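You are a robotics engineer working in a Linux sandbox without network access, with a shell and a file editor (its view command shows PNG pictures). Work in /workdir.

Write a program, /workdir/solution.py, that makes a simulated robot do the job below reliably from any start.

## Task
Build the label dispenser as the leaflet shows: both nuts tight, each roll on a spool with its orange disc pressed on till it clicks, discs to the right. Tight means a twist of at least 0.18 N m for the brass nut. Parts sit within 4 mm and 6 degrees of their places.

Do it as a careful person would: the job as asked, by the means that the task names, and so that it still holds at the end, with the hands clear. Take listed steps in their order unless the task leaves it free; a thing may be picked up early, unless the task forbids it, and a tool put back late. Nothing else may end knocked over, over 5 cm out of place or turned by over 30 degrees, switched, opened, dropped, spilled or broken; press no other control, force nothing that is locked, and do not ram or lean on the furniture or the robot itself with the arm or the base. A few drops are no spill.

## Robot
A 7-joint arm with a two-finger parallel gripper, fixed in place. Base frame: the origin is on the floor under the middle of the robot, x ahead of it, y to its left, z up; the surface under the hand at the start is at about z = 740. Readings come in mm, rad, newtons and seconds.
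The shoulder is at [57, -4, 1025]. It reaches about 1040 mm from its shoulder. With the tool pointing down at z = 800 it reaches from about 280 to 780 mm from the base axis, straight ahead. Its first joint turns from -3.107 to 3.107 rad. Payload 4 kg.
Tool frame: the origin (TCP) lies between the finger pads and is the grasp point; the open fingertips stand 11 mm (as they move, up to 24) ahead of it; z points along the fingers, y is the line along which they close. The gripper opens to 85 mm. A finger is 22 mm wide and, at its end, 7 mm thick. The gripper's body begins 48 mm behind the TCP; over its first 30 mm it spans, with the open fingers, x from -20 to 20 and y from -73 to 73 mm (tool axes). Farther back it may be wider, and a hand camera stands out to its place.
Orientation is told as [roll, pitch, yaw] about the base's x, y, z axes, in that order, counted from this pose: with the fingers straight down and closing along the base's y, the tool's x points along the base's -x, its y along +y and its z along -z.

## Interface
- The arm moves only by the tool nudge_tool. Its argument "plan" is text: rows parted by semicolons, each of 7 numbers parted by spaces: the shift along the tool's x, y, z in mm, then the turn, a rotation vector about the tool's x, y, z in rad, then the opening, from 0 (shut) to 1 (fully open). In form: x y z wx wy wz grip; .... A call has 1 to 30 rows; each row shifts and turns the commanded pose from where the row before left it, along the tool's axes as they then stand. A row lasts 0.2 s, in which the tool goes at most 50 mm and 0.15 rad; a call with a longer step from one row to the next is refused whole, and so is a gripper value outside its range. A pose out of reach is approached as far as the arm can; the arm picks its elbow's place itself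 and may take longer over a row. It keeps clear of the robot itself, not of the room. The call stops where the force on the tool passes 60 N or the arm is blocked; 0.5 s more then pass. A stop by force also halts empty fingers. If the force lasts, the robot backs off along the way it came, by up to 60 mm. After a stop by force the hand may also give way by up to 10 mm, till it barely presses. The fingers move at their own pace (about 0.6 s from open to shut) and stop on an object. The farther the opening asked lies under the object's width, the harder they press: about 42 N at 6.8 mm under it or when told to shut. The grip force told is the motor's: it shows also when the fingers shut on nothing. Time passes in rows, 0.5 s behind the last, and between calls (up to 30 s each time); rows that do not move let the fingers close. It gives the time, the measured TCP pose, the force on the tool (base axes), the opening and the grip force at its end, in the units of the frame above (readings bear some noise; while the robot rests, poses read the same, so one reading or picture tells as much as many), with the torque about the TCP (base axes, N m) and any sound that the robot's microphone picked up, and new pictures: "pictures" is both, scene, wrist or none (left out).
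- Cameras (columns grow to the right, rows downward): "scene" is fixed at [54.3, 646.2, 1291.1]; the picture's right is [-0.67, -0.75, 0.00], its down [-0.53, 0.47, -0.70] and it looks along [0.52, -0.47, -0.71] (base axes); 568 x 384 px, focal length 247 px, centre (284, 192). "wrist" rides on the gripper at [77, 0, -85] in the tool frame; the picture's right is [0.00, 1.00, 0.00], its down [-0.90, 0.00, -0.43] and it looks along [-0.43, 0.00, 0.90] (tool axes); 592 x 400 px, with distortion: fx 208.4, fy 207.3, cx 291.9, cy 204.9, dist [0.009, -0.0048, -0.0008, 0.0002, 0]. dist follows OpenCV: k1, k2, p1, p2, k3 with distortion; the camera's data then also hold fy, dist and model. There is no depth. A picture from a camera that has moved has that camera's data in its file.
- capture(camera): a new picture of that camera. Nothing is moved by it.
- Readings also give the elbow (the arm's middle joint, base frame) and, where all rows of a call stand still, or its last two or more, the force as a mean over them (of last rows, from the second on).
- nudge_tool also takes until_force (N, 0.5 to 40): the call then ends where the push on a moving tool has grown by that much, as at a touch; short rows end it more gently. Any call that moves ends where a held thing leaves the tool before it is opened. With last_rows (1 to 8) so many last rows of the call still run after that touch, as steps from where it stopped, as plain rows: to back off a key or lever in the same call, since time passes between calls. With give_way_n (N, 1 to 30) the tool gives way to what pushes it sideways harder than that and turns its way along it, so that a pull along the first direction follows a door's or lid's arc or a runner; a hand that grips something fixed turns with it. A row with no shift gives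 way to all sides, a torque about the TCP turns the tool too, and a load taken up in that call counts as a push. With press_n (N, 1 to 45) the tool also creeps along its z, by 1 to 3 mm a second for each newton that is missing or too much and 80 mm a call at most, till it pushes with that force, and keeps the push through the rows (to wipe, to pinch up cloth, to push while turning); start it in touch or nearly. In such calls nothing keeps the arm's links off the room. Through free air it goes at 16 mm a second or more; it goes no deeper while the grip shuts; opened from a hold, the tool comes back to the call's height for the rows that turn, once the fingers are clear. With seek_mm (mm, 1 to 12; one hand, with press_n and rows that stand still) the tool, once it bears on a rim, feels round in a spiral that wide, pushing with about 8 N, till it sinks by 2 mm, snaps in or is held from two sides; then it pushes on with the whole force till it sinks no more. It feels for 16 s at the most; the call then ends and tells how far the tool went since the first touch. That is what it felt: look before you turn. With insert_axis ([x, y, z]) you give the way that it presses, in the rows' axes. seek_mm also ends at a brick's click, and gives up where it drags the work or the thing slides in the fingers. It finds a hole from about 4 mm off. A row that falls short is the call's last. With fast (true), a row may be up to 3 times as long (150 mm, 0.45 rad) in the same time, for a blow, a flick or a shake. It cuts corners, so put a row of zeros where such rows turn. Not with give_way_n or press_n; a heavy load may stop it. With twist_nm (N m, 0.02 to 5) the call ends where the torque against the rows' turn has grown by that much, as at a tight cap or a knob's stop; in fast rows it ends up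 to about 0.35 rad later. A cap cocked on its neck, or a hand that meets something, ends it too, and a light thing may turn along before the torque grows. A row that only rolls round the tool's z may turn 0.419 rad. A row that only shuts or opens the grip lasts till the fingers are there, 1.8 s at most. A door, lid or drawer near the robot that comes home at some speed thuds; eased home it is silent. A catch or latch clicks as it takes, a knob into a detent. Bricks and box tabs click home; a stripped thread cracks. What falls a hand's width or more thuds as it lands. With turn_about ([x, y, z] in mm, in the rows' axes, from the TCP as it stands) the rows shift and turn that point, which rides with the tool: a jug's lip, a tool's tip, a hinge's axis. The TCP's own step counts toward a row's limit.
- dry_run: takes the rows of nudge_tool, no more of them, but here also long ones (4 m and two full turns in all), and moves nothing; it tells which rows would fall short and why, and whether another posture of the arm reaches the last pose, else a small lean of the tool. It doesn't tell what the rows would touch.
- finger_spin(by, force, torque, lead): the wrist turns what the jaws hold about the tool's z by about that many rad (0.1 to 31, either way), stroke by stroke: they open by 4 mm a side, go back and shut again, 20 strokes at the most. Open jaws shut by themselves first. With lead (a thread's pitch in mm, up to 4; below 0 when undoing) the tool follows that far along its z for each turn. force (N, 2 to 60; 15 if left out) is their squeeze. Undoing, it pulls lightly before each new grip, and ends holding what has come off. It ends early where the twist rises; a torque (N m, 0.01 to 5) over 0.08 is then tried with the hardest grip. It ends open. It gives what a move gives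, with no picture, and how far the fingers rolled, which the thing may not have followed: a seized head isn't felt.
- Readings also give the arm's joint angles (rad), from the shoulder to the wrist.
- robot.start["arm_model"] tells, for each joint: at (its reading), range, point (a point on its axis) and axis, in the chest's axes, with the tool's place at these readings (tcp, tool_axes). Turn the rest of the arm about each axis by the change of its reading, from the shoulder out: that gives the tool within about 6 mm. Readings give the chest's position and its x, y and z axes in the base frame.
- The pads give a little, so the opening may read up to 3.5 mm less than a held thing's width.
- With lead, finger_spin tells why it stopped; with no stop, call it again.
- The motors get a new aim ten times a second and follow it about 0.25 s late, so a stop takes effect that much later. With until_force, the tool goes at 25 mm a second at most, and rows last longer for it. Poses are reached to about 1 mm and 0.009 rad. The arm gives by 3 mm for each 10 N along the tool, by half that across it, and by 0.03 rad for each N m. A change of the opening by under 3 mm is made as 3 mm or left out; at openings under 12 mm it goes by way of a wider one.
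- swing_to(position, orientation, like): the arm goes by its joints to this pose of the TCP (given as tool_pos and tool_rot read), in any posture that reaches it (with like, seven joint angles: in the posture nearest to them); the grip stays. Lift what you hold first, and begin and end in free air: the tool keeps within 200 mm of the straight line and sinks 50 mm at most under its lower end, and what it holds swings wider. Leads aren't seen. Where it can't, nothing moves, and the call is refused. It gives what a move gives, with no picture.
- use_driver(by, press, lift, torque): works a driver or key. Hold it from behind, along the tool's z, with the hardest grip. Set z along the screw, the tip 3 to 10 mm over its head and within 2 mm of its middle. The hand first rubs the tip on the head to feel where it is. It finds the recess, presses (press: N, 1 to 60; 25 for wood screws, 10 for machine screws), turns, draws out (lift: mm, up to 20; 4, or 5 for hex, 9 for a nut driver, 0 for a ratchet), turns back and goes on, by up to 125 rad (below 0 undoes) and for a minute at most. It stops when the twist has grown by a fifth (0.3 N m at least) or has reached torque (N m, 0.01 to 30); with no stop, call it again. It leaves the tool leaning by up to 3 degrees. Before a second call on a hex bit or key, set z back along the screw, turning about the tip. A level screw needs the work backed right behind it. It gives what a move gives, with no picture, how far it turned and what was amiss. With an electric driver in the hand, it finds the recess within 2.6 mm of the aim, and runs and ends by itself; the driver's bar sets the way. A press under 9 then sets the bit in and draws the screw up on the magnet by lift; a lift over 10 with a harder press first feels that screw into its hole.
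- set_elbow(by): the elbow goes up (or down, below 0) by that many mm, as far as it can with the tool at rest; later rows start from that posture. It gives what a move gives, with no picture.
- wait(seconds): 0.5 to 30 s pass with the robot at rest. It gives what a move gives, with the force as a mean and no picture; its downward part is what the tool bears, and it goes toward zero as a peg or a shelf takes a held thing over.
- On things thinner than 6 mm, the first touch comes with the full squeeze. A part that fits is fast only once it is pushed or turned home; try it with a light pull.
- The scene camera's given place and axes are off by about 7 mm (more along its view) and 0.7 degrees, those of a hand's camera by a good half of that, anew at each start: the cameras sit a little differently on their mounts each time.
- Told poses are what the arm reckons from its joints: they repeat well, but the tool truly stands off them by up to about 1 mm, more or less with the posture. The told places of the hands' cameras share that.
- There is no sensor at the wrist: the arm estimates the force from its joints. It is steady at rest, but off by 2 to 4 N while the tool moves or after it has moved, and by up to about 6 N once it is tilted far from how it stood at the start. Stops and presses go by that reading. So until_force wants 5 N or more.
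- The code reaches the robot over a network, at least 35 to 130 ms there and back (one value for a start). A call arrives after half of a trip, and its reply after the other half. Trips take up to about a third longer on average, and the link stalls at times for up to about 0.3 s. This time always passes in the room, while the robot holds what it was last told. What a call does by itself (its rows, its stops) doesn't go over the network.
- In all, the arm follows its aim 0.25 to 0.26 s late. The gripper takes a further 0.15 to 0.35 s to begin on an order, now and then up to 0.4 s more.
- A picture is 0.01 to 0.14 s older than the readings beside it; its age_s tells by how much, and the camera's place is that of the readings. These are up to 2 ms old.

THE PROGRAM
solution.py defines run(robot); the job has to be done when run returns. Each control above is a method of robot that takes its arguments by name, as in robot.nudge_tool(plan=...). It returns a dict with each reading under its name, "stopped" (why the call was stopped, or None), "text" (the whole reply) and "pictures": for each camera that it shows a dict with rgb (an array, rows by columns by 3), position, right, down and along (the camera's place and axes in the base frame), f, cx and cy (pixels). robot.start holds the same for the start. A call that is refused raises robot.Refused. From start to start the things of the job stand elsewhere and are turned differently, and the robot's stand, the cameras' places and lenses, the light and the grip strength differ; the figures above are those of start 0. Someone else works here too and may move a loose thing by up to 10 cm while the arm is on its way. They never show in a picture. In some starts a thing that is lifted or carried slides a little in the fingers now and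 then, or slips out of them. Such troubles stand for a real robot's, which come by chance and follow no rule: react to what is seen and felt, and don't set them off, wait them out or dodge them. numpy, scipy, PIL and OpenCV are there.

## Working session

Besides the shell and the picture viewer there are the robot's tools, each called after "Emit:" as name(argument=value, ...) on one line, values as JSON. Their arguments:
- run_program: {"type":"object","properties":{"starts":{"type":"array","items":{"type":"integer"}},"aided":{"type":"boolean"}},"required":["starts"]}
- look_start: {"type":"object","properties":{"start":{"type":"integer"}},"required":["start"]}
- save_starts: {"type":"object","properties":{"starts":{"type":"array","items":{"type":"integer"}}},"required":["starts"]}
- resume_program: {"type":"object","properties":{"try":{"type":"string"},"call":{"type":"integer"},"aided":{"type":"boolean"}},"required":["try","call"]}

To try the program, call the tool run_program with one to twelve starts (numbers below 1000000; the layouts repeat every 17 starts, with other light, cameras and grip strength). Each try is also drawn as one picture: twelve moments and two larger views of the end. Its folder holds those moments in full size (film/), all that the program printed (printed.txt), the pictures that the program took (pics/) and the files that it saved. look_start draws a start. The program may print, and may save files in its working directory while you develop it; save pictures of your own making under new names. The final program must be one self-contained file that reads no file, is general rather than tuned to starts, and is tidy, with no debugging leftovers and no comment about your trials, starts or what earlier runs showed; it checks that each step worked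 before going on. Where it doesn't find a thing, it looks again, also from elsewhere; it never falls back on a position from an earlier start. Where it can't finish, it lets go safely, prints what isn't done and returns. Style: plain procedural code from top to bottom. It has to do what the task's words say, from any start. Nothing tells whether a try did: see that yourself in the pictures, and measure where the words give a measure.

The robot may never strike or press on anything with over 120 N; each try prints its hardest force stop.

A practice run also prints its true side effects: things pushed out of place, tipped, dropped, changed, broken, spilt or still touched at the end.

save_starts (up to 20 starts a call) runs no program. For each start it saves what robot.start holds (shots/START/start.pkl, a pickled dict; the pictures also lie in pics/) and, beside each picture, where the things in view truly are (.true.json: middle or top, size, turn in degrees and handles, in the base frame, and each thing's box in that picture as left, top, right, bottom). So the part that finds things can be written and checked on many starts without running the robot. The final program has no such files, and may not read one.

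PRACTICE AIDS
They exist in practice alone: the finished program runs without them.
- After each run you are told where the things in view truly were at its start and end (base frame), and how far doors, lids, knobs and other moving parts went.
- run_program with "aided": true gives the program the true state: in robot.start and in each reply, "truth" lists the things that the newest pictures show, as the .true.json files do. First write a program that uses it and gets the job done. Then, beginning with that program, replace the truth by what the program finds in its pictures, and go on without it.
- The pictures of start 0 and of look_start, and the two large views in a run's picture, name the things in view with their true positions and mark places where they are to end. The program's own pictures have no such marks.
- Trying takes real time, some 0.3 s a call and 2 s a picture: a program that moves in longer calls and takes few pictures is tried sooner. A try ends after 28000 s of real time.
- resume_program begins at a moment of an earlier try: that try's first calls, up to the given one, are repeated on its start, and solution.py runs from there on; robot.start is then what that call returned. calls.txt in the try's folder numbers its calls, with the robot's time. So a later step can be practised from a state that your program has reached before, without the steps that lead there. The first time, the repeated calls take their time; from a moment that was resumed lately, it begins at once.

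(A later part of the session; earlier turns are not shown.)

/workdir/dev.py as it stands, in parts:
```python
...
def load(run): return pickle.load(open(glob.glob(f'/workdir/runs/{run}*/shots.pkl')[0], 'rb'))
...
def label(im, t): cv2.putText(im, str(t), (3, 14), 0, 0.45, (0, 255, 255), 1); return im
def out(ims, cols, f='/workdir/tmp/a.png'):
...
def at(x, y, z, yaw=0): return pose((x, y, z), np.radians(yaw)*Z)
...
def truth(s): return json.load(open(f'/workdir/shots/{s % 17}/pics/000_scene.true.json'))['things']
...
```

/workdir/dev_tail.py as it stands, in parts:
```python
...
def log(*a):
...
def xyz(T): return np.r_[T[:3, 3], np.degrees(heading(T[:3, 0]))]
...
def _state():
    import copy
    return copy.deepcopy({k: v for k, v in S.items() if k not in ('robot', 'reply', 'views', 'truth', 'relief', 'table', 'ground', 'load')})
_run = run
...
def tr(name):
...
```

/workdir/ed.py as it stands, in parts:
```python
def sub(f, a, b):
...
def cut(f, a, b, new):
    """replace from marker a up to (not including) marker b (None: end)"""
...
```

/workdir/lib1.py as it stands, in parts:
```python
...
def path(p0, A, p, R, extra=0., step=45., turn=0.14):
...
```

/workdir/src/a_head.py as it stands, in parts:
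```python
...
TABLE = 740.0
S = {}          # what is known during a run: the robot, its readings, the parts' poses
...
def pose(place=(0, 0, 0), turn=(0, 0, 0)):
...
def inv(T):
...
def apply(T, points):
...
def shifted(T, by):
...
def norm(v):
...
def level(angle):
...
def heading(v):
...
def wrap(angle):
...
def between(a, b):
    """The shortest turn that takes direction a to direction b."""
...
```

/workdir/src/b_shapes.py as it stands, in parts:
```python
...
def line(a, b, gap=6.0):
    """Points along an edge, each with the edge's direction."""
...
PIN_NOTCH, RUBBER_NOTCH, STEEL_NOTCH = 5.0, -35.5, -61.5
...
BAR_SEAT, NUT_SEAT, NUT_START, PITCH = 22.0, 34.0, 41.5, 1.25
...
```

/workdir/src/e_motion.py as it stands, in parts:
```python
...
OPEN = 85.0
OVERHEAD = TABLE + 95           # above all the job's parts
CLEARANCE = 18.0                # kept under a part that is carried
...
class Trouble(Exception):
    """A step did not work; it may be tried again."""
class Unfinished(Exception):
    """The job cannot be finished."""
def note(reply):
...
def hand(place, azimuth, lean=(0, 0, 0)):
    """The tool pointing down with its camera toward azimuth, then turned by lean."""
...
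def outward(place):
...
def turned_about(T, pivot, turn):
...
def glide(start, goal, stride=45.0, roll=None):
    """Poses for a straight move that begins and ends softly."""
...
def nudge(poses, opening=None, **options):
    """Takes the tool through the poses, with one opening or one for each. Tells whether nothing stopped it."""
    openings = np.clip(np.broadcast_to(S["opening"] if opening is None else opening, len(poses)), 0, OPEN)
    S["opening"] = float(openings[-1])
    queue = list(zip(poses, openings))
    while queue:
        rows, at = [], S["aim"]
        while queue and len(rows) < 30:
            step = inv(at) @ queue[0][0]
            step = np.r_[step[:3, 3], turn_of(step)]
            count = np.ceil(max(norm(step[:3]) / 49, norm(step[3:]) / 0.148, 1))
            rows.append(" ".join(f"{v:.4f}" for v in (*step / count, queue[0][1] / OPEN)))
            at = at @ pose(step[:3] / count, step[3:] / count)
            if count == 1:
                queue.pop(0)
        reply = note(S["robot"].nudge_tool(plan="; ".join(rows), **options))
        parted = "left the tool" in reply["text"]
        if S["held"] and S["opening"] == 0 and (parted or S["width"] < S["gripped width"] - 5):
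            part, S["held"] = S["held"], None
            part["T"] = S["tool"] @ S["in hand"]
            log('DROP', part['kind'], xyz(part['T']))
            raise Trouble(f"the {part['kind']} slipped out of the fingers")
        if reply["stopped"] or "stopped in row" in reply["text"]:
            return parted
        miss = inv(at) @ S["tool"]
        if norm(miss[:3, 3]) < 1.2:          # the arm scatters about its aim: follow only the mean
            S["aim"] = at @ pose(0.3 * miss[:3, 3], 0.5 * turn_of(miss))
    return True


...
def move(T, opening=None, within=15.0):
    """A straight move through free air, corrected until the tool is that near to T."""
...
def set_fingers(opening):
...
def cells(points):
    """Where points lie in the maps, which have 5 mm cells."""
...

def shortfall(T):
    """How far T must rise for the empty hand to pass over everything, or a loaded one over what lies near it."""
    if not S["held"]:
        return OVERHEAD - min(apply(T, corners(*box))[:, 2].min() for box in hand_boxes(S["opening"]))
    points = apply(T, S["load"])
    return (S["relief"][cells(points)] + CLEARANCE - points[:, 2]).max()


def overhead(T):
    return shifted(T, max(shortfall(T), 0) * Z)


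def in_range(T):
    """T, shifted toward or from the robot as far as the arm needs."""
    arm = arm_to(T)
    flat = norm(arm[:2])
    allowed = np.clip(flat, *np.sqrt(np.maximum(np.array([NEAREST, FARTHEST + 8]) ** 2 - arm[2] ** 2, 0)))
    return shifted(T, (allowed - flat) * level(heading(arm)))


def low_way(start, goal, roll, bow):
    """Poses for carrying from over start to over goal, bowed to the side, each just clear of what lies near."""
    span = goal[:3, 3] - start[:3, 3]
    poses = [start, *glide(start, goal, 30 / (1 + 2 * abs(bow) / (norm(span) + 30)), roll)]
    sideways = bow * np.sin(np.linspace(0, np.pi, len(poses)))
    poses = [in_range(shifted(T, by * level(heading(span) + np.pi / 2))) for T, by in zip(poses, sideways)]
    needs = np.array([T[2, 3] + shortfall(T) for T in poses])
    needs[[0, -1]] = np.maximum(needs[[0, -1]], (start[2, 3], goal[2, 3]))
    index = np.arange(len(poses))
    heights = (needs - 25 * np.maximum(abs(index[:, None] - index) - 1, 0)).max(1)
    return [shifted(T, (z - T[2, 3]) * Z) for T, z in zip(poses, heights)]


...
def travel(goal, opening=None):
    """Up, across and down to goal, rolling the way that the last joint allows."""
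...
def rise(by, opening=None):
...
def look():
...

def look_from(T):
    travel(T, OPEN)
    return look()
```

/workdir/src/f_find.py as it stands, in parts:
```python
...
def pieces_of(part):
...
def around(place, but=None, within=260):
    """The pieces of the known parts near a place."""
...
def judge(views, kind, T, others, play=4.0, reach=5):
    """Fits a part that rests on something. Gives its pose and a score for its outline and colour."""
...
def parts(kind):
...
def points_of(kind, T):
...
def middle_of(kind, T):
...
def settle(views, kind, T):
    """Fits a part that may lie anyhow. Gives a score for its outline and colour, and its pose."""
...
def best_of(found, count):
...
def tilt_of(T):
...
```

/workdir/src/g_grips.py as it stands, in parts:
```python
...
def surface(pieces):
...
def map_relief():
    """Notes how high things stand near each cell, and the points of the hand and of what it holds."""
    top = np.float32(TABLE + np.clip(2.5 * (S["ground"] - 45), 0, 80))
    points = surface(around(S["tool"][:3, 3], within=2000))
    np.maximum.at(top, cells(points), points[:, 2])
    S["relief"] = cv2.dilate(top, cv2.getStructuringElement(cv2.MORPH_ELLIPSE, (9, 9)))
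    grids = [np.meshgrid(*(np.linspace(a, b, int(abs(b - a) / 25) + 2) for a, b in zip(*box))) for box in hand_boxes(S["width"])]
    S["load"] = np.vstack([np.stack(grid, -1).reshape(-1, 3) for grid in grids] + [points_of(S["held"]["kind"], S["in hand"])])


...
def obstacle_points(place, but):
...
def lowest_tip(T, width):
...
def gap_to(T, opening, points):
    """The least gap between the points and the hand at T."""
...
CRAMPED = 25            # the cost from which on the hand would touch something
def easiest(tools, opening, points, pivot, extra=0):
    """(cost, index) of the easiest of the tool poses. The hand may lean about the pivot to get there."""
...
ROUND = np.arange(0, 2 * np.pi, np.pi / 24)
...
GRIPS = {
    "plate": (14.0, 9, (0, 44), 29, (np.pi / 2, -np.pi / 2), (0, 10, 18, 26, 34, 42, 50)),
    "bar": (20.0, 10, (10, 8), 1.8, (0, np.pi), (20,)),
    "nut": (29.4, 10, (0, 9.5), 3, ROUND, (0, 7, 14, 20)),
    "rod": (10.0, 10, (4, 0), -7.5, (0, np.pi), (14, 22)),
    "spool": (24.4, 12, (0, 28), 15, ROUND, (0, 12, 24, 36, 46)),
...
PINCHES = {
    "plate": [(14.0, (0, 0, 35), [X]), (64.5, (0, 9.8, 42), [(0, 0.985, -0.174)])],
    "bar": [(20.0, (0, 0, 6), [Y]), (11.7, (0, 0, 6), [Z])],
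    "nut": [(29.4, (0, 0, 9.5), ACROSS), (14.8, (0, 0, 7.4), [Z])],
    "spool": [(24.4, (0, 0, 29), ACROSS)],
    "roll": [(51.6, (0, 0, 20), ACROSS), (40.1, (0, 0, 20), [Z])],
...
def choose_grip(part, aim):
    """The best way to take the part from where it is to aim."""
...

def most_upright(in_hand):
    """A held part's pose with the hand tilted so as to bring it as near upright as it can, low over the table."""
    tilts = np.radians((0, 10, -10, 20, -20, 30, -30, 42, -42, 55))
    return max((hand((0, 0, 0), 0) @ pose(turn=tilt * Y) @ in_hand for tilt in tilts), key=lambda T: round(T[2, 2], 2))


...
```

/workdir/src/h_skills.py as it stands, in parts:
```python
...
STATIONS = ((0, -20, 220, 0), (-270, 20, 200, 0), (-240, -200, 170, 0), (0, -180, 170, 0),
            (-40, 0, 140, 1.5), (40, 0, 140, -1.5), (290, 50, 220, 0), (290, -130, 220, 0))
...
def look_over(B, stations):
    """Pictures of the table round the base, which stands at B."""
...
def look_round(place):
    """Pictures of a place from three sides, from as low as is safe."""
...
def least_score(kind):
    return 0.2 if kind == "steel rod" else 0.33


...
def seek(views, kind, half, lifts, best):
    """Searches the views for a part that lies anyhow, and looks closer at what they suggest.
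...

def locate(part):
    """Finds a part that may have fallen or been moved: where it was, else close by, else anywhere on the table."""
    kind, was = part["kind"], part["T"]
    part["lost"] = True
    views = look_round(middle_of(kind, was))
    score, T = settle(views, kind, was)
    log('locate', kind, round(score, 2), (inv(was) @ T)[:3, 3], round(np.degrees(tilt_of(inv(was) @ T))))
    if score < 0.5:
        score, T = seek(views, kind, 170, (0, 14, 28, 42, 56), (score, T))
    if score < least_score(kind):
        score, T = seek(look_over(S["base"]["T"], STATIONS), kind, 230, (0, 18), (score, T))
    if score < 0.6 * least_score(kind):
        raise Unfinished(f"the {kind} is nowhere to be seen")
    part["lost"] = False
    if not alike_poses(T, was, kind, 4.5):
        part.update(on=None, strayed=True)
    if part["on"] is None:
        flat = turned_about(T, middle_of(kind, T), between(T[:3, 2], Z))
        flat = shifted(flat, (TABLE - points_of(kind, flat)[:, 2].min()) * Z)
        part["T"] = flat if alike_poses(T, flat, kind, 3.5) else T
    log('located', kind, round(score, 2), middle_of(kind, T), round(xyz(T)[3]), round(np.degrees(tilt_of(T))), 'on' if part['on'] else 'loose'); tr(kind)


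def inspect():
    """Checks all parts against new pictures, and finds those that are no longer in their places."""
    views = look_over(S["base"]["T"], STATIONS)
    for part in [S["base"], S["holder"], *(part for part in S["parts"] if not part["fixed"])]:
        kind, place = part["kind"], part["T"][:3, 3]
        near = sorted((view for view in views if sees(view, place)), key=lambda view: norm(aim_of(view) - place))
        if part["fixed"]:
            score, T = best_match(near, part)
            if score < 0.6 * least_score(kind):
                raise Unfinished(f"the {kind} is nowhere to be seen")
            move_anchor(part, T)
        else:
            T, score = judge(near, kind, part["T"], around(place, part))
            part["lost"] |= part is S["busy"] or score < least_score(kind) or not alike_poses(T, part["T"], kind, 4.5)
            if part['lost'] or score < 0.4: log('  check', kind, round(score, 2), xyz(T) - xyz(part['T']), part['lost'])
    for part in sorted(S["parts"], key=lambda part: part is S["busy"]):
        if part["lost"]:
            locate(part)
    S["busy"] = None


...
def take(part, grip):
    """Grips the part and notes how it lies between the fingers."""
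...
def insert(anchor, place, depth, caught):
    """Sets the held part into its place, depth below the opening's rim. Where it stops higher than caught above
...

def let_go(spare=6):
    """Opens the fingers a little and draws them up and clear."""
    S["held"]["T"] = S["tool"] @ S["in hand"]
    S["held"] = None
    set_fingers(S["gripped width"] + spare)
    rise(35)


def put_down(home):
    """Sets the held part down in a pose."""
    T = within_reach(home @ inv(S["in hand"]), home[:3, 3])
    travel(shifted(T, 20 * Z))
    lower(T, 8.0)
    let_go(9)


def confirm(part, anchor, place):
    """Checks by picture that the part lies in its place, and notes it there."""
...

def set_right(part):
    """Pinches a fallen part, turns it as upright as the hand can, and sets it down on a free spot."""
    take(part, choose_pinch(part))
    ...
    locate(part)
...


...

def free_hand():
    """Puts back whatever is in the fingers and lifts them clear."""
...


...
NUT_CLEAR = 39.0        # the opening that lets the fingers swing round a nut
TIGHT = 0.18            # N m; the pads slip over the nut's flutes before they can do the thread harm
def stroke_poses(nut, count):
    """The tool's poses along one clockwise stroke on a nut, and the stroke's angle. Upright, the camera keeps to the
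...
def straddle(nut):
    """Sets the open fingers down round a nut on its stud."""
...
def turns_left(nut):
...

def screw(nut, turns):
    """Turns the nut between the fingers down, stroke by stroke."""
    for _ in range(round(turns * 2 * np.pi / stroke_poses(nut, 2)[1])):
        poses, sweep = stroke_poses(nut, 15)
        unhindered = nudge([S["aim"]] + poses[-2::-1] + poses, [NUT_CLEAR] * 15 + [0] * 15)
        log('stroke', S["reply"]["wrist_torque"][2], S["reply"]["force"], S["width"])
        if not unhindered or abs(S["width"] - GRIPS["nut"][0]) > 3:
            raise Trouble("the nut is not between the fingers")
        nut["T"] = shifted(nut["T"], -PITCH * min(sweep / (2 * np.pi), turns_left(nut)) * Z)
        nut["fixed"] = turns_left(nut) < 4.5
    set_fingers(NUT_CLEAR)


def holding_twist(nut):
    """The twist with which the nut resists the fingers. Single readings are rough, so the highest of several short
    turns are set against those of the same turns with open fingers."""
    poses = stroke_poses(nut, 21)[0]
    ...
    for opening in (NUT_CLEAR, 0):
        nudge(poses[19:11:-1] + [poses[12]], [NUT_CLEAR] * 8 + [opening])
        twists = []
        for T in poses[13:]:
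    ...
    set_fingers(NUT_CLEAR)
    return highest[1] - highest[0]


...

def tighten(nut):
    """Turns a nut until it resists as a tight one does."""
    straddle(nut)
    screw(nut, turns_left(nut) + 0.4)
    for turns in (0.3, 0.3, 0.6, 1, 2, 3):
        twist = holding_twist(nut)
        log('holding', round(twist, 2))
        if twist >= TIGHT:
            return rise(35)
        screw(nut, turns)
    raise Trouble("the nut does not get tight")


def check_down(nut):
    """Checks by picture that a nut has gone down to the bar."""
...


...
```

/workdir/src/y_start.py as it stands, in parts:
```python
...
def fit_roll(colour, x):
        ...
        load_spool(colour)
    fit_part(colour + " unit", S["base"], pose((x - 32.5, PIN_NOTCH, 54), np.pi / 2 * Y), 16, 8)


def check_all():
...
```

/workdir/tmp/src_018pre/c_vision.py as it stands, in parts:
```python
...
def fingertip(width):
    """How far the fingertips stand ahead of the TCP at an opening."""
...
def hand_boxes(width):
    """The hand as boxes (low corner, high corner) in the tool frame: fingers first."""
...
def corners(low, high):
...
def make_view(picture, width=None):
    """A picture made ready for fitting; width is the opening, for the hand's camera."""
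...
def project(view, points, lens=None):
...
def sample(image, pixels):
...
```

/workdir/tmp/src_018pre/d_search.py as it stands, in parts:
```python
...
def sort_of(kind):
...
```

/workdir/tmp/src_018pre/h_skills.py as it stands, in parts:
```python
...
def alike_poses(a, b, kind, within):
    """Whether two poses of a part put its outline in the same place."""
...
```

View /workdir/tmp/a.png

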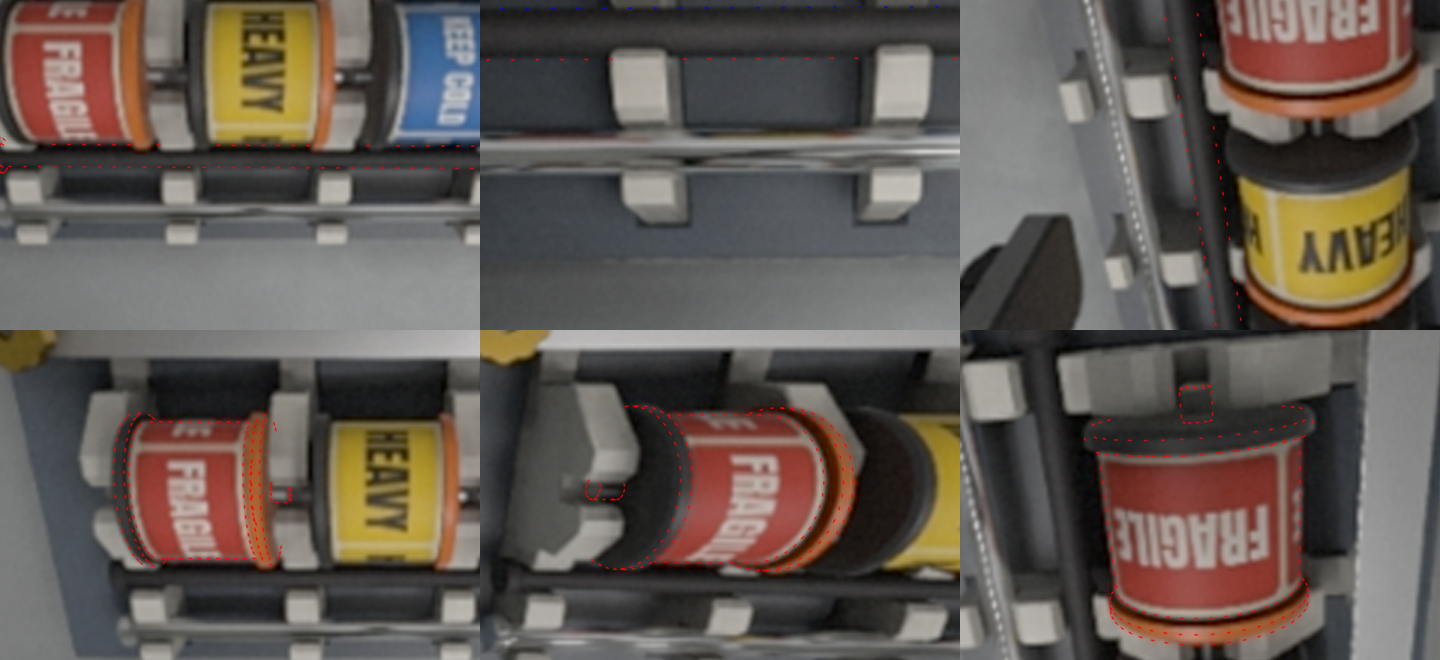

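```bash
cd /workdir && nproc && cp -r src tmp/src_018 && cat > /tmp/p1.py <<'EOF'
import sys; sys.path.insert(0, '/workdir')
from ed import *
sub('e_motion.py', '''        if norm(miss[:3, 3]) < 1.2:          # the arm scatters about its aim: follow only the mean
''', '''        if S["opening"] == 0 and not S["held"]:     # what the fingers grip may pull the arm off its aim
            S["aim"] = at
        elif norm(miss[:3, 3]) < 1.2:               # the arm scatters about its aim: follow only the mean
''')
cut('h_skills.py', 'def screw(nut, turns):', 'def holding_twist', '''def screw(nut, turns):
    """Turns the nut between the fingers down, stroke by stroke. The strokes' middle gives way to the stud's pull."""
    for _ in range(round(turns * 2 * np.pi / stroke_poses(nut, 2)[1])):
        poses, sweep = stroke_poses(nut, 15)
        nudge([S["aim"]] + poses[-2::-1], NUT_CLEAR)
        unloaded = S["reply"]["force"]
        if not nudge(poses, 0) or abs(S["width"] - GRIPS["nut"][0]) > 3:
            raise Trouble("the nut is not between the fingers")
        pull = np.subtract(S["reply"]["force"], unloaded)
        log('stroke', S["reply"]["wrist_torque"][2], list(pull.round(1)), S["width"])
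        nut["T"] = shifted(nut["T"], (*0.06 * pull[:2], -PITCH * min(sweep / (2 * np.pi), turns_left(nut))))
        nut["fixed"] = turns_left(nut) < 4.5
    set_fingers(NUT_CLEAR)


''')
sub('h_skills.py', '''        nudge(poses[19:11:-1] + [poses[12]], [NUT_CLEAR] * 8 + [opening])
''', '''        nudge(poses[19:11:-1])
        set_fingers(opening)
''')
cut('h_skills.py', 'def tighten(nut):', 'def check_down', '''def tighten(nut):
    """Turns a nut until it twice resists as a tight one does."""
    straddle(nut)
    screw(nut, turns_left(nut) + 0.4)
    for turns in (0.3, 0.3, 0.6, 1, 2, 3):
        if holding_twist(nut) >= TIGHT and holding_twist(nut) >= TIGHT:
            return rise(35)
        screw(nut, turns)
    raise Trouble("the nut does not get tight")


''')
sub('h_skills.py', '''    return highest[1] - highest[0]
''', '''    log('holding', round(highest[1] - highest[0], 2))
    return highest[1] - highest[0]
''')
sub('h_skills.py', '''    return 0.2 if kind == "steel rod" else 0.33
''', '''    return 0.2 if kind == "steel rod" or sort_of(kind) == "unit" else 0.33
''')
EOF
python /tmp/p1.py; cat t25.py; grep -n "does not reach" runs/018_start22/log.txt | head -3; W=150 ./lg.sh 18 22 | grep -v "^again\|^found\|^   hint\|^close\|^follow\|^  check" | sed -n 1,90p
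```

```text
2
from dev import *
sh = shots(17, 24)
st = [s for s in sh if s['state'].get('ground') is not None][0]['state']; S.update(st); S['failed'] = []
for p in S['parts']: p.update(lost=False, strayed=False, fixed=False)
map_ground(); B = S['base']['T']
ims = []
def rest(kind, turn, yaw, xy, lift=0):
    T = pose(turn=yaw*Z) @ pose(turn=turn)
    T[:3, 3] = *(np.array(xy) - middle_of(kind, T)[:2]), TABLE + lift - points_of(kind, T)[:, 2].min(); return T
for kind, turn, yaw, xy, lift in (('plate', 1.571*Y, 0.3, (549, 0), 18), ('plate', -1.571*Y, 1.3, (549, 0), 18), ('plate', 1.571*Y, 0.1, (680, 230), 0), ('plate', 1.1*Y, -1.57, (549, 30), 18), ('nut', 3.14*Y, 0, (340, -90), 0), ('nut', 1.571*Y, 1, (340, -90), 0),
     ('disc', 3.14*Y, 0, (450, -100), 0), ('red roll', 1.571*Y, 2, (480, 0), 18), ('spool', 1.9*Y, 2, (549, 0), 18), ('bar', 1.571*X, 1.4, (549, 0), 18)):
    S['held'] = None; part = parts(kind)[0]; old = part['T']; part['T'] = rest(kind, turn, yaw, xy, lift)
    t = time.time(); g = choose_pinch(part); t1 = time.time() - t
    if g['cost'] == np.inf: print(kind, 'none'); continue
    T = part['T'] @ g['pose']
    print(kind, turn, 'cost', round(g['cost'], 1), g['width'], g['opening'], 'tilt', round(np.degrees(np.arcsin(T[2, 0]))), 'tip-centre', (inv(T) @ np.r_[middle_of(kind, part['T']), 1])[:3], 'sec', round(t1, 1), end=' ')
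    S.update({'held': part, 'tool': T, 'in hand': inv(g['pose']), 'width': g['width']}); map_relief(); t = time.time()
    H = free_spot(); E = H @ g['pose']; print('      end tilt', round(np.degrees(np.arcsin(E[2, 0]))), 'finger z', round(min(apply(E, corners(*b))[:, 2].min() for b in hand_boxes(g['width'])) - TABLE, 1), 'sec', round(time.time() - t, 1))
    part['T'] = old
    free = np.uint8(np.maximum(S["table"], S["ground"]) < 20); free[cells(surface(around(S["tool"][:3, 3], within=2000)))] = 0
    im = cv2.cvtColor(free*200, cv2.COLOR_GRAY2BGR); im[cells(apply(E, S['load']))] = (255, 100, 0); im[cells(points_of(kind, H))] = (0, 0, 255)
    print('      strain', round(arm_strain(E), 1), 'expo', round(exposure(E)), 'room', round(room(shifted(E, 8*Z), g['width'] + 12, obstacle_points(H[:3, 3], None)), 1))
    ims.append(label(cv2.resize(im[170:350, 280:430], None, fx=1.7, fy=1.7, interpolation=0), kind))
out(ims, 5)
665:TROUBLE the arm does not reach its aim
691:TROUBLE the arm does not reach its aim
716:TROUBLE the arm does not reach its aim
mount [-0.23  3.72 -3.  ] [-0.35 -0.02 -0.3 ] base [521.52 471.38 740.   -39.33]
take plate [387.52 602.77 740.   -46.9 ] cost 2.5 w 14.0 tilt 10
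left -0.1 off 0.3
width 14.0
DROP plate [389.73 600.63 806.1  -47.23]
TROUBLE the plate slipped out of the fingers
locate plate 0.13 [-12.04  -2.17   1.52] 19
located plate 0.67 [365.   629.9  757.42] -47 66 loose
TRUTH [(274, 725, 747, 69, 90), (319, 702, 755, -48, 72), (339, 657, 755, -47, 72), (366, 630, 758, -47, 67)]
locate plate 0.0 [ 0.37 -0.42  3.88] 12
located plate 0.65 [338.3  656.05 755.12] -47 71 loose
TRUTH [(274, 725, 747, 69, 90), (319, 702, 755, -48, 72), (339, 657, 755, -47, 72), (366, 630, 758, -47, 67)]
locate plate 0.0 [ 3.63  3.   -7.02] 3
located plate 0.68 [318.77 701.7  755.19] -48 71 loose
TRUTH [(274, 725, 747, 69, 90), (319, 702, 755, -48, 72), (339, 657, 755, -47, 72), (366, 630, 758, -47, 67)]
locate plate 0.0 [-2.65  3.75  3.88] 5
located plate 0.75 [273.63 724.84 745.88] 118 91 loose
TRUTH [(274, 725, 747, 69, 90), (319, 702, 755, -48, 72), (339, 657, 755, -47, 72), (366, 630, 758, -47, 67)]
take plate [337.2  681.49 745.53 -47.58] cost 18.5 w 64.5 tilt 24
left -0.4 off 0.1
width 63.5
free spot 18.4 [ 500.65  153.51  754.1  -135.  ] tilt 41
locate plate 0.24 [-0.18 -5.23  6.44] 16
located plate 0.63 [512.67 178.21 746.07] -119 87 loose
TRUTH [(274, 725, 747, 97, 90), (513, 179, 747, -58, 90), (339, 657, 747, 40, 90), (368, 628, 757, -47, 69)]
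take plate [357.12 636.12 745.65 -47.24] cost 16.3 w 64.5 tilt 12
locate plate 0.67 [ 1.74  0.26 -1.08] 20
located plate 0.67 [338.7  656.42 746.48] 146 91 loose
TRUTH [(274, 725, 747, 97, 90), (513, 179, 747, -58, 90), (339, 657, 747, 40, 90), (368, 628, 757, -47, 69)]
TROUBLE the plate is not where it was
locate plate 0.67 [ 0.37 -0.25  0.11] 1
located plate 0.67 [338.45 656.33 746.48] 146 92 loose
TRUTH [(274, 725, 747, 97, 90), (513, 179, 747, -58, 90), (339, 657, 747, 40, 90), (368, 628, 757, -47, 69)]
take plate [383.15 610.69 745.49 -47.03] cost 15.5 w 64.5 tilt 13
left -0.5 off 0.3
width 0.0
TROUBLE the plate is not between the fingers
locate plate 0.63 [-0.37 11.51  9.82] 10
located plate 0.63 [336.78 667.53 746.23] 138 91 loose
TRUTH [(274, 725, 747, 97, 90), (513, 179, 747, -58, 90), (337, 668, 747, 113, 90), (386, 628, 747, 101, 90)]
locate plate 0.26 [  5.82  -5.93 -11.35] 17
located plate 0.66 [385.6  627.07 746.15] 139 91 loose
TRUTH [(274, 725, 747, 97, 90), (513, 179, 747, -58, 90), (337, 668, 747, 113, 90), (386, 628, 747, 101, 90)]
take plate [404.09 604.74 746.86 139.49] cost 34.6 w 64.5 tilt 48
left -0.2 off 0.1
width 64.8
free spot 42.4 [393.66 593.47 748.21 -45.  ] tilt 84
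locate plate 0.64 [ 1.53 -2.99 -2.05] 8
located plate 0.64 [370.53 607.2  745.79] 150 93 loose
TRUTH [(274, 725, 747, 97, 90), (513, 179, 747, -58, 90), (337, 670, 747, 112, 90), (371, 608, 747, 115, 90)]
take plate [359.93 650.08 746.74 138.05] cost 19.7 w 64.5 tilt 12
left 0.4 off 0.2
width 64.0
free spot 18.5 [310.93 623.74 753.57 -30.  ] tilt 49
locate plate 0.34 [-0.29 -5.65  2.71] 17
located plate 0.65 [282.93 629.13 746.05] -100 90 loose
TRUTH [(274, 725, 747, 97, 90), (513, 179, 747, -58, 90), (284, 630, 747, -166, 90), (371, 608, 747, 115, 90)]
take plate [293.03 703.28 746.45 118.49] cost 25.7 w 64.5 tilt 24
left 0.4 off 0.2
width 64.0
free spot 42.0 [321.29 687.37 752.3  -75.  ] tilt 61
locate plate 0.73 [ 3.04 -4.47 -0.02] 30
located plate 0.73 [306.09 710.73 746.15] 122 91 loose
TRUTH [(307, 711, 747, 99, 90), (513, 179, 747, -58, 90), (285, 627, 747, 130, 90), (371, 608, 747, 115, 90)]
take plate [ 494.92  155.33  744.49 -119.42] cost 14.3 w 64.5 tilt 24
left -1.1 off 1.3
width 64.8
free spot 15.9 [ 530.    190.    740.   -134.27] tilt 0
locate plate 0.65 [ 3.64 -1.44  0.39] 1
located plate 0.65 [526.77 189.6  768.62] -135 1 loose
TRUTH [(307, 711, 747, 99, 90), (527, 190, 769, -135, 0), (285, 627, 747, 130, 90), (371, 608, 747, 115, 90)]
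take plate [ 526.77  189.6   740.   -134.82] cost 0.5 w 14.0 tilt 0
left 0.9 off 0.3
width 14.0
DROP plate [602.48 405.72 778.   -39.2 ]
TROUBLE the plate slipped out of the fingers
locate plate 0.63 [ 0.41 -4.39 -2.64] 5
located plate 0.63 [284.67 626.15 745.89] 167 91 loose
TRUTH [(307, 711, 747, 99, 90), (602, 406, 777, -39, 0), (285, 627, 747, 130, 90), (371, 608, 747, 115, 90)]
locate plate 0.0 [-6.94  1.92 -3.36] 7
located plate 0.66 [601.95 406.11 776.97] -39 0 loose
TRUTH [(307, 711, 747, 99, 90), (602, 406, 777, -39, 0), (285, 627, 747, 130, 90), (371, 608, 747, 115, 90)]
take plate [310.57 613.13 746.42 166.84] cost 45.9 w 64.5 tilt 0
left 9.3 off 10.0
TROUBLE the fingers met something at the plate
locate plate 0.67 [-0.29 -0.21  0.19] 1
located plate 0.67 [284.68 626.23 746.09] -141 90 loose
TRUTH [(308, 714, 747, 83, 90), (602, 406, 777, -39, 0), (285, 627, 747, 130, 90), (371, 608, 747, 115, 90)]
take plate [ 310.59  613.2   746.13 -141.42] cost 37.1 w 64.5 tilt 36
left 0.3 off 0.3
```

```bash
cd /workdir && cat > t27.py <<'EOF'
from dev import *
ims = []
for s in (0, 2, 5, 9, 10, 13):
    st = pickle.load(open(f'shots/{s}/start.pkl', 'rb')); v = make_view(st['pictures']['scene'])
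    th = truth(s); b = [t for t in th if 'base' in t['name']][0]
    B = at(*b['centre'][:2], 740, b['yaw'])
    if B[:3, 1] @ B[:3, 3] < 0: B = B @ pose(turn=np.pi*Z)
    u, w = np.meshgrid(np.arange(-560, 560, 2.5), np.arange(260, -480, -2.5))
    P = apply(B, np.stack([u, w, 0*u], -1))
    im = sample(np.float32(v['rgb'][:, :, ::-1]), project(v, P)); im = np.uint8(255*(im/255)**0.7).copy()
    for k in range(-400, 300, 100): cv2.line(im, (0, int((260-k)/2.5)), (14, int((260-k)/2.5)), (0, 0, 255), 1); cv2.putText(im, str(k), (15, int((260-k)/2.5)+4), 0, 0.35, (0, 0, 255))
    sh = apply(inv(B), (57, -4, 740)); ims.append(label(im, f'{s} shoulder {sh[:2].round()}'))
out(ims, 3)
EOF
python t27.py
```

```text
(no output)
```

View /workdir/tmp/a.png

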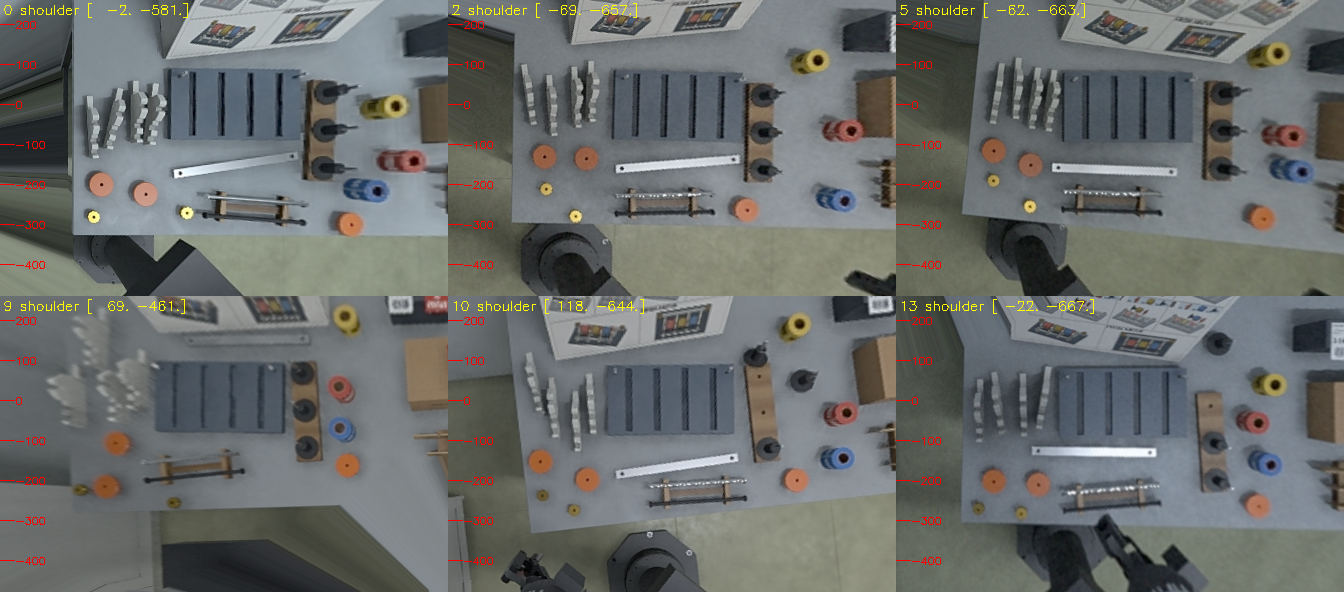

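```bash
cd /workdir && cat > /tmp/p2.py <<'EOF'
import sys; sys.path.insert(0, '/workdir')
from ed import *
cut('e_motion.py', 'def shortfall(T):', 'def in_range', '''def overhead(T):
    """T, raised till the empty hand passes over everything."""
    lowest = min(apply(T, corners(*box))[:, 2].min() for box in hand_boxes(S["opening"]))
    return shifted(T, max(OVERHEAD - lowest, 0) * Z)


def carrying_height(T, close):
    """The height at which the hand at T and its load pass over what lies near them, or else close by them."""
    points = apply(T, S["load"])
    return T[2, 3] + (S["close relief" if close else "relief"][cells(points)] + CLEARANCE - points[:, 2]).max()


''')
sub('e_motion.py', '''    needs = np.array([T[2, 3] + shortfall(T) for T in poses])
''', '''    needs = np.array([carrying_height(T, min(norm((T - end)[:2, 3]) for end in (start, goal)) < 25) for T in poses])
''')
cut('e_motion.py', 'def look_from(T):', None, '''def unwind():
    """Swings the arm, high up and near the robot, into its plain posture: elbow up, no joint near its end."""
    azimuth = outward(S["tool"][:3, 3])
    place = S["shoulder"] + 400 * level(azimuth) + 30 * Z
    raised = shifted(S["aim"], (place[2] - S["aim"][2, 3]) * Z)
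    nudge(glide(S["aim"], raised) + glide(raised, pose(place - raised[:3, 3]) @ raised))
    note(S["robot"].swing_to(position=place.tolist(), orientation=[0, 0, wrap(azimuth + np.pi)],
                             like=[azimuth, 0.3, 0, 1.4, 0, 1.4, 0]))


def look_from(T):
    joints = S["reply"]["joint angles"]
    if joints[5] < 0 or max(np.abs(joints)) > 3.05:
        unwind()
    travel(T, OPEN)
    return look()


''')
sub('g_grips.py', '''    S["relief"] = cv2.dilate(top, cv2.getStructuringElement(cv2.MORPH_ELLIPSE, (9, 9)))
''', '''    S["relief"] = cv2.dilate(top, cv2.getStructuringElement(cv2.MORPH_ELLIPSE, (9, 9)))
    S["close relief"] = cv2.dilate(top, np.ones((3, 3), np.uint8))
''')
cut('g_grips.py', 'def most_upright(in_hand):', None, '''def standing(kind, in_hand):
    """The pose at the origin in which a held part is set down, with the hand tilted so as to bring it as near upright
    as the table allows. A plate that would still topple is laid flat."""
    points, boxes, found = points_of(kind, np.eye(4)), np.array([corners(*box) for box in hand_boxes(50)]), []
    middle = middle_of(kind, np.eye(4))
    for turn in np.radians([*np.outer(range(-55, 76, 5), Y), 40 * X, -40 * X]):
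        T = hand((0, 0, 0), 0) @ pose(turn=turn) @ in_hand
        if abs(T[1, 2]) < 0.3:
            T = pose(turn=between(T[:3, 2], T[:3, 2] * (1, 0, 1))) @ T
        T[:3, 3] -= *apply(T, middle)[:2], apply(T, points)[:, 2].min()
        lows = apply(T @ inv(in_hand), boxes)[..., 2].min(1)
        found.append((lows.min() < -5 or lows[8:].min() < 6, 0.01 * norm(turn), T))
    T = min(found, key=lambda entry: (entry[0], entry[1] + max(tilt_of(entry[2]), 0.1)))[2]
    if kind == "plate" and tilt_of(T) > 0.2:
        T = min(found, key=lambda entry: (entry[0], apply(entry[2], middle)[2]))[2]
    return T


def choose_pinch(part):
    """The best way to take a fallen part so as to stand it up."""
    own = surface(pieces_of(part))
    points = np.vstack([obstacle_points(part["T"][:3, 3], part), own])
    best = dict(cost=np.inf)
    for width, middle, lines in PINCHES[sort_of(part["kind"])]:
        middle, tools, extra = apply(part["T"], middle), [], []
        for closing in np.vstack([lines, np.negative(lines)]) @ part["T"][:3, :3].T:
            square = hand(middle, heading(closing) + np.pi / 2, between(level(heading(closing)), closing))
            for tilt in np.radians(range(-45, 56, 10)) if abs(closing[2]) < 0.5 else ():
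                T = square @ pose(turn=tilt * Y)
                left = tilt_of(standing(part["kind"], inv(T @ pose((6 - fingertip(width)) * Z)) @ part["T"]))
                for side, bite in itertools.product((0, -5, 5, -9, 9), (11, 7, 4, 1.5)):
                    tool = T @ pose((side, 0, bite - fingertip(width)))
                    if lowest_tip(tool, width) > TABLE - 1 and gap_to(tool, width + 3, own[::3]) > 0:
                        tools.append(tool)
                        extra.append(3 * left + 8 * (left > 0.2) + 12 * (left > 1.65) + 0.05 * side ** 2 + 8 / bite)
        for opening in (width + 14, width + 8) if tools else ():
            cost, index = easiest(tools, opening, points, middle, extra)
            if cost < best["cost"]:
                best = dict(cost=cost, width=width, opening=opening, pose=inv(part["T"]) @ tools[index])
    return best


def free_spot():
    """A pose for the held part on a free spot of the table. A plate may also stand on the base, across the slots."""
    kind, B = S["held"]["kind"], S["base"]["T"]
    rest, taken = standing(kind, S["in hand"]), surface(around(S["tool"][:3, 3], within=2000))

    def on_base(places):
        return (abs(apply(inv(B), places)) < (150, 80, 19)).all(-1)

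    free = np.uint8(np.maximum(S["table"], S["ground"]) < 20)
    free[cells(taken[~on_base(taken)] if kind == "plate" else taken)] = 0
    free = 5 * cv2.distanceTransform(cv2.erode(free, np.ones((3, 3), np.uint8)), cv2.DIST_L2, 5)
    spots = np.array([(x, y, TABLE) for x in range(-990, 1000, 20) for y in range(-990, 1000, 20)])
    points, found = points_of(kind, rest), []
    for spot in spots[free[cells(spots)] > 10]:
        turns = [pose(spot + 18 * on_base(spot) * Z, yaw * Z) for yaw in ROUND[::2]]
        costs = [0.006 * norm(spot - S["tool"][:3, 3]) + 40 * np.exp(-free[cells(apply(T, points))].min() / 12)
                 + CRAMPED * (on_base(spot) and abs((T @ rest)[:3, 1] @ B[:3, 1]) > 0.9) for T in turns]
        found.append((-min(costs), spot, costs, [T @ rest for T in turns]))
    rated = []
    for _, spot, costs, homes in best_of(found, 60):
        cost, index = easiest([shifted(T, 8 * Z) @ inv(S["in hand"]) for T in homes], S["width"] + 12,
                              obstacle_points(spot, None), spot, costs)
        rated.append((-cost, homes[index]))
    log('free spot', round(-best_of(rated, 1)[0][0], 1), xyz(best_of(rated, 1)[0][1]), 'tilt', round(np.degrees(tilt_of(rest))))
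    return best_of(rated, 1)[0][1]


''')
cut('h_skills.py', 'def set_right(part):', 'def free_hand', '''def set_right(part, pinch):
    """Pinches a fallen part, turns it as upright as the hand can, and sets it down on a free spot."""
    take(part, pinch)
    part["home"] = free_spot()
    put_down(part["home"])
    locate(part)
    part["strayed"] = tilt_of(part["T"]) > 0.5


def next_grip(part, aim):
    """The grip that takes a part to aim, or the pinch that must set it right first."""
    grip = choose_grip(part, aim)
    fallen = tilt_of(part["T"]) > (0.5 if part["kind"] == "spool" else 0.15) or part["strayed"] and grip["cost"] > CRAMPED
    return choose_pinch(part) if fallen and sort_of(part["kind"]) in PINCHES else grip


def fit_part(kind, anchor, place, depth, caught):
    """Sees to it that a part of a kind sits in its place on the anchor. Gives that part."""
    for _ in range(6):
        aim = anchor["T"] @ place
        for part in parts(kind):
            if part["on"] is not anchor and alike_poses(part["T"], aim, kind, 3):
                part.update(T=aim, on=anchor)
            if part["on"] is anchor and alike_poses(part["T"], aim, kind, 9):
                return part
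        choices = [(part, next_grip(part, aim)) for part in parts(kind) if part["on"] is not anchor]
        part, grip = min(choices, key=lambda c: c[1]["cost"] + 0.12 * norm((c[0]["T"] - aim)[:3, 3]) - 40 * c[0]["strayed"])
        if "alike" in grip:
            take(part, grip)
            insert(anchor, place, depth, caught)
            let_go()
            confirm(part, anchor, place)
        else:
            set_right(part, grip)
    raise Trouble(f"the {kind} does not stand up")


''')
sub('h_skills.py', '''def let_go(spare=6):
    """Opens the fingers a little and draws them up and clear."""''', '''def let_go(spare=6, back=0):
    """Opens the fingers a little and draws them back, up and clear."""''')
sub('h_skills.py', '''    set_fingers(S["gripped width"] + spare)
    rise(35)
''', '''    set_fingers(S["gripped width"] + spare)
    if back:
        move(S["aim"] @ pose(-back * Z))
    rise(35)
''')
sub('h_skills.py', '    let_go(9)\n', '    let_go(9, 16)\n')
cut('h_skills.py', 'def locate(part):', 'def inspect', '''def locate(part):
    """Finds a part that may have fallen or been moved: where it was, else close by, else anywhere on the table."""
    kind, was = part["kind"], part["T"]
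    part["lost"] = True
    views = look_round(middle_of(kind, was))
    score, T = settle(views, kind, was)
    log('locate', kind, round(score, 2), (inv(was) @ T)[:3, 3], round(np.degrees(tilt_of(inv(was) @ T))))
    if part["on"] is not None:
        snug, snug_score = judge(views, kind, was, around(was[:3, 3]), 2.0)
        log('   snug', round(snug_score, 2))
        if snug_score > 0.8 * score:
            score, T = snug_score + 0.1, snug
    if score < 0.5:
        score, T = seek(views, kind, 170, (0, 14, 28, 42, 56), (score, T))
    if score < least_score(kind):
        score, T = seek(look_over(S["base"]["T"], STATIONS), kind, 230, (0, 18), (score, T))
    if score < 0.6 * least_score(kind):
        raise Unfinished(f"the {kind} is nowhere to be seen")
    part["lost"] = False
    if not alike_poses(T, was, kind, 4.5):
        part.update(on=None, strayed=True)
    if part["on"] is None:
        if sort_of(kind) == "rod":
            T = T @ pose(turn=np.arctan2(-T[2, 1], T[2, 2]) * X)
        flat = turned_about(T, middle_of(kind, T), between(T[:3, 2], Z))
        flat = shifted(flat, (TABLE - points_of(kind, flat)[:, 2].min()) * Z)
        part["T"] = flat if alike_poses(T, flat, kind, 3.5) else T
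    log('located', kind, round(score, 2), middle_of(kind, T), round(xyz(T)[3]), round(np.degrees(tilt_of(T))), 'on' if part['on'] else 'loose'); tr(kind)


''')
sub('y_start.py', '''    fit_part(colour + " unit", S["base"], pose((x - 32.5, PIN_NOTCH, 54), np.pi / 2 * Y), 16, 8)
''', '''    fit_part(colour + " unit", S["base"], pose((x - 32.5, PIN_NOTCH, 54), np.pi / 2 * Y), 16, 8)
    parts("rubber rod")[0]["fixed"] = True
''')
EOF
python /tmp/p2.py && sed -i "s/'relief', 'table'/'relief', 'close relief', 'table'/" dev_tail.py && ./mk.sh && grep -n "shortfall" src/*.py; python - <<'EOF'
import pickle,numpy as np
for s in range(17):
    st=pickle.load(open(f'/workdir/shots/{s}/start.pkl','rb')); print(s, st['joint angles'], st['tool_pos'])
print(st['arm_model']['range'])
EOF
python t25.py
```

```text
1807 solution.py
0 [-0.698, 0.874, -1.45, 1.391, 0.866, 1.595, 2.484] [542.8, -17.4, 1002.5]
1 [1.351, 0.449, 0.016, 1.395, -0.007, 1.299, 1.806] [169.3, 472.6, 1009.7]
2 [-0.176, 0.262, -0.785, 1.494, 0.187, 1.463, 2.529] [414.0, 158.8, 1089.6]
3 [-0.405, 0.428, -1.079, 1.583, 0.384, 1.361, 2.424] [440.9, 132.5, 1037.6]
4 [-0.581, 0.695, -1.164, 1.401, 0.634, 1.45, 2.573] [537.1, 19.6, 1008.1]
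5 [0.016, 0.295, -0.641, 1.653, 0.185, 1.255, 2.449] [404.9, 191.1, 1022.2]
6 [-0.038, 0.457, -0.661, 1.408, 0.281, 1.368, 2.513] [488.0, 172.8, 1033.5]
7 [0.389, 0.539, 0.777, 1.487, -0.386, 1.274, -2.712] [541.6, -42.5, 980.0]
8 [1.491, 0.304, 0.026, 1.393, -0.009, 1.445, 1.677] [101.6, 436.2, 1077.0]
9 [0.801, 0.267, -0.01, 1.543, 0.002, 1.332, 2.332] [346.0, 302.6, 1046.9]
10 [1.532, 0.382, -0.044, 1.503, 0.017, 1.257, 1.564] [62.2, 455.7, 1008.8]
11 [1.463, 0.325, 0.084, 1.377, -0.026, 1.442, 1.761] [132.1, 440.5, 1073.4]
12 [1.208, 0.424, 0.01, 1.492, -0.002, 1.227, 1.948] [229.1, 437.1, 992.2]
13 [0.845, 0.41, -0.115, 1.421, 0.047, 1.314, 2.18] [343.0, 374.6, 1021.8]
14 [1.669, 0.171, -0.019, 1.611, 0.003, 1.361, 1.452] [15.4, 376.2, 1064.4]
15 [0.719, 0.267, -0.07, 1.546, 0.019, 1.33, 2.349] [356.2, 290.6, 1046.5]
16 [-0.485, 0.548, -1.152, 1.319, 0.497, 1.578, 2.541] [502.0, 74.0, 1082.5]
[[-3.05433, 3.05433], [-2.19911, 2.19911], [-3.05433, 3.05433], [0.03491, 2.53073], [-3.05433, 3.05433], [-2.04204, 2.04204], [-3.05433, 3.05433]]
plate [0.   1.57 0.  ] cost 5.8 64.5 78.5 tilt -5 tip-centre [-14.45   7.39  14.68] sec 0.7 free spot 6.5 [545.13  31.3  759.22 -15.  ] tilt 10
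      end tilt 72 finger z 24.5 sec 2.1
      strain 4.7 expo 0 room 20.0
plate [-0.   -1.57 -0.  ] cost 6.1 64.5 78.5 tilt -15 tip-centre [-14.01  -7.39  17.17] sec 1.3 free spot 5.9 [ 547.81  -31.27  758.61 -150.  ] tilt 5
      end tilt 68 finger z 33.3 sec 1.9
      strain 2.3 expo 0 room 20.0
plate [0.   1.57 0.  ] cost 18.1 64.5 78.5 tilt -5 tip-centre [-14.45   7.39  11.68] sec 0.4 free spot 3.1 [ 521.     10.    765.01 -180.  ] tilt 90
      end tilt -5 finger z 17.1 sec 1.8
      strain 0.2 expo 0 room 10.6
plate [0.  1.1 0. ] cost 4.1 64.5 78.5 tilt -35 tip-centre [-6.9   7.39 23.18] sec 1.0 free spot 1.9 [548.29  10.   758.41   0.  ] tilt 3
      end tilt 25 finger z 42.6 sec 0.9
      strain 1.3 expo 0 room 20.0
nut [0.   3.14 0.  ] cost 20.8 29.4 43.4 tilt -35 tip-centre [ 3.76  0.02 19.96] sec 4.0 free spot 13.9 [335.2  284.77 753.25  53.72] tilt 85
      end tilt 60 finger z -0.5 sec 5.3
      strain 2.2 expo 0 room 4.8
nut [0.   1.57 0.  ] cost 16.5 14.8 28.8 tilt -5 tip-centre [-5.   -0.   12.94] sec 8.3 free spot 8.1 [ 362.6  -250.    753.65  -90.  ] tilt 90
      end tilt 0 finger z 2.6 sec 2.4
      strain 0.3 expo 6 room 11.6
disc [0.   3.14 0.  ] cost 24.4 57.0 71.0 tilt -25 tip-centre [ 6.12  0.   11.52] sec 2.3 free spot 8.6 [ 334.2  -182.73  768.38 -120.  ] tilt 90
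      end tilt 65 finger z 9.6 sec 3.6
      strain 3.3 expo 0 room 4.2
red roll [0.   1.57 0.  ] cost 3.4 51.6 65.6 tilt -25 tip-centre [0.05 0.   9.23] sec 4.4 free spot 27.7 [ 448.31 -309.55  742.27  -15.  ] tilt 5
      end tilt 60 finger z 7.2 sec 3.5
      strain 4.9 expo 37 room 8.1
spool [0.  1.9 0. ] cost 6.1 24.4 38.4 tilt -35 tip-centre [-1.64 -0.   15.53] sec 2.9 free spot 31.2 [ 369.43 -247.89  740.27  -75.  ] tilt 4
      end tilt 70 finger z 14.3 sec 2.2
      strain 2.3 expo 0 room 8.6
bar [1.57 0.   0.  ] cost 15.0 11.7 25.7 tilt -5 tip-centre [-0.   -0.15 19.96] sec 2.4 free spot 9.2 [414.48  10.   757.38 -86.78] tilt 50
      end tilt 0 finger z 9.6 sec 1.7
      strain 1.5 expo 0 room 10.5
```

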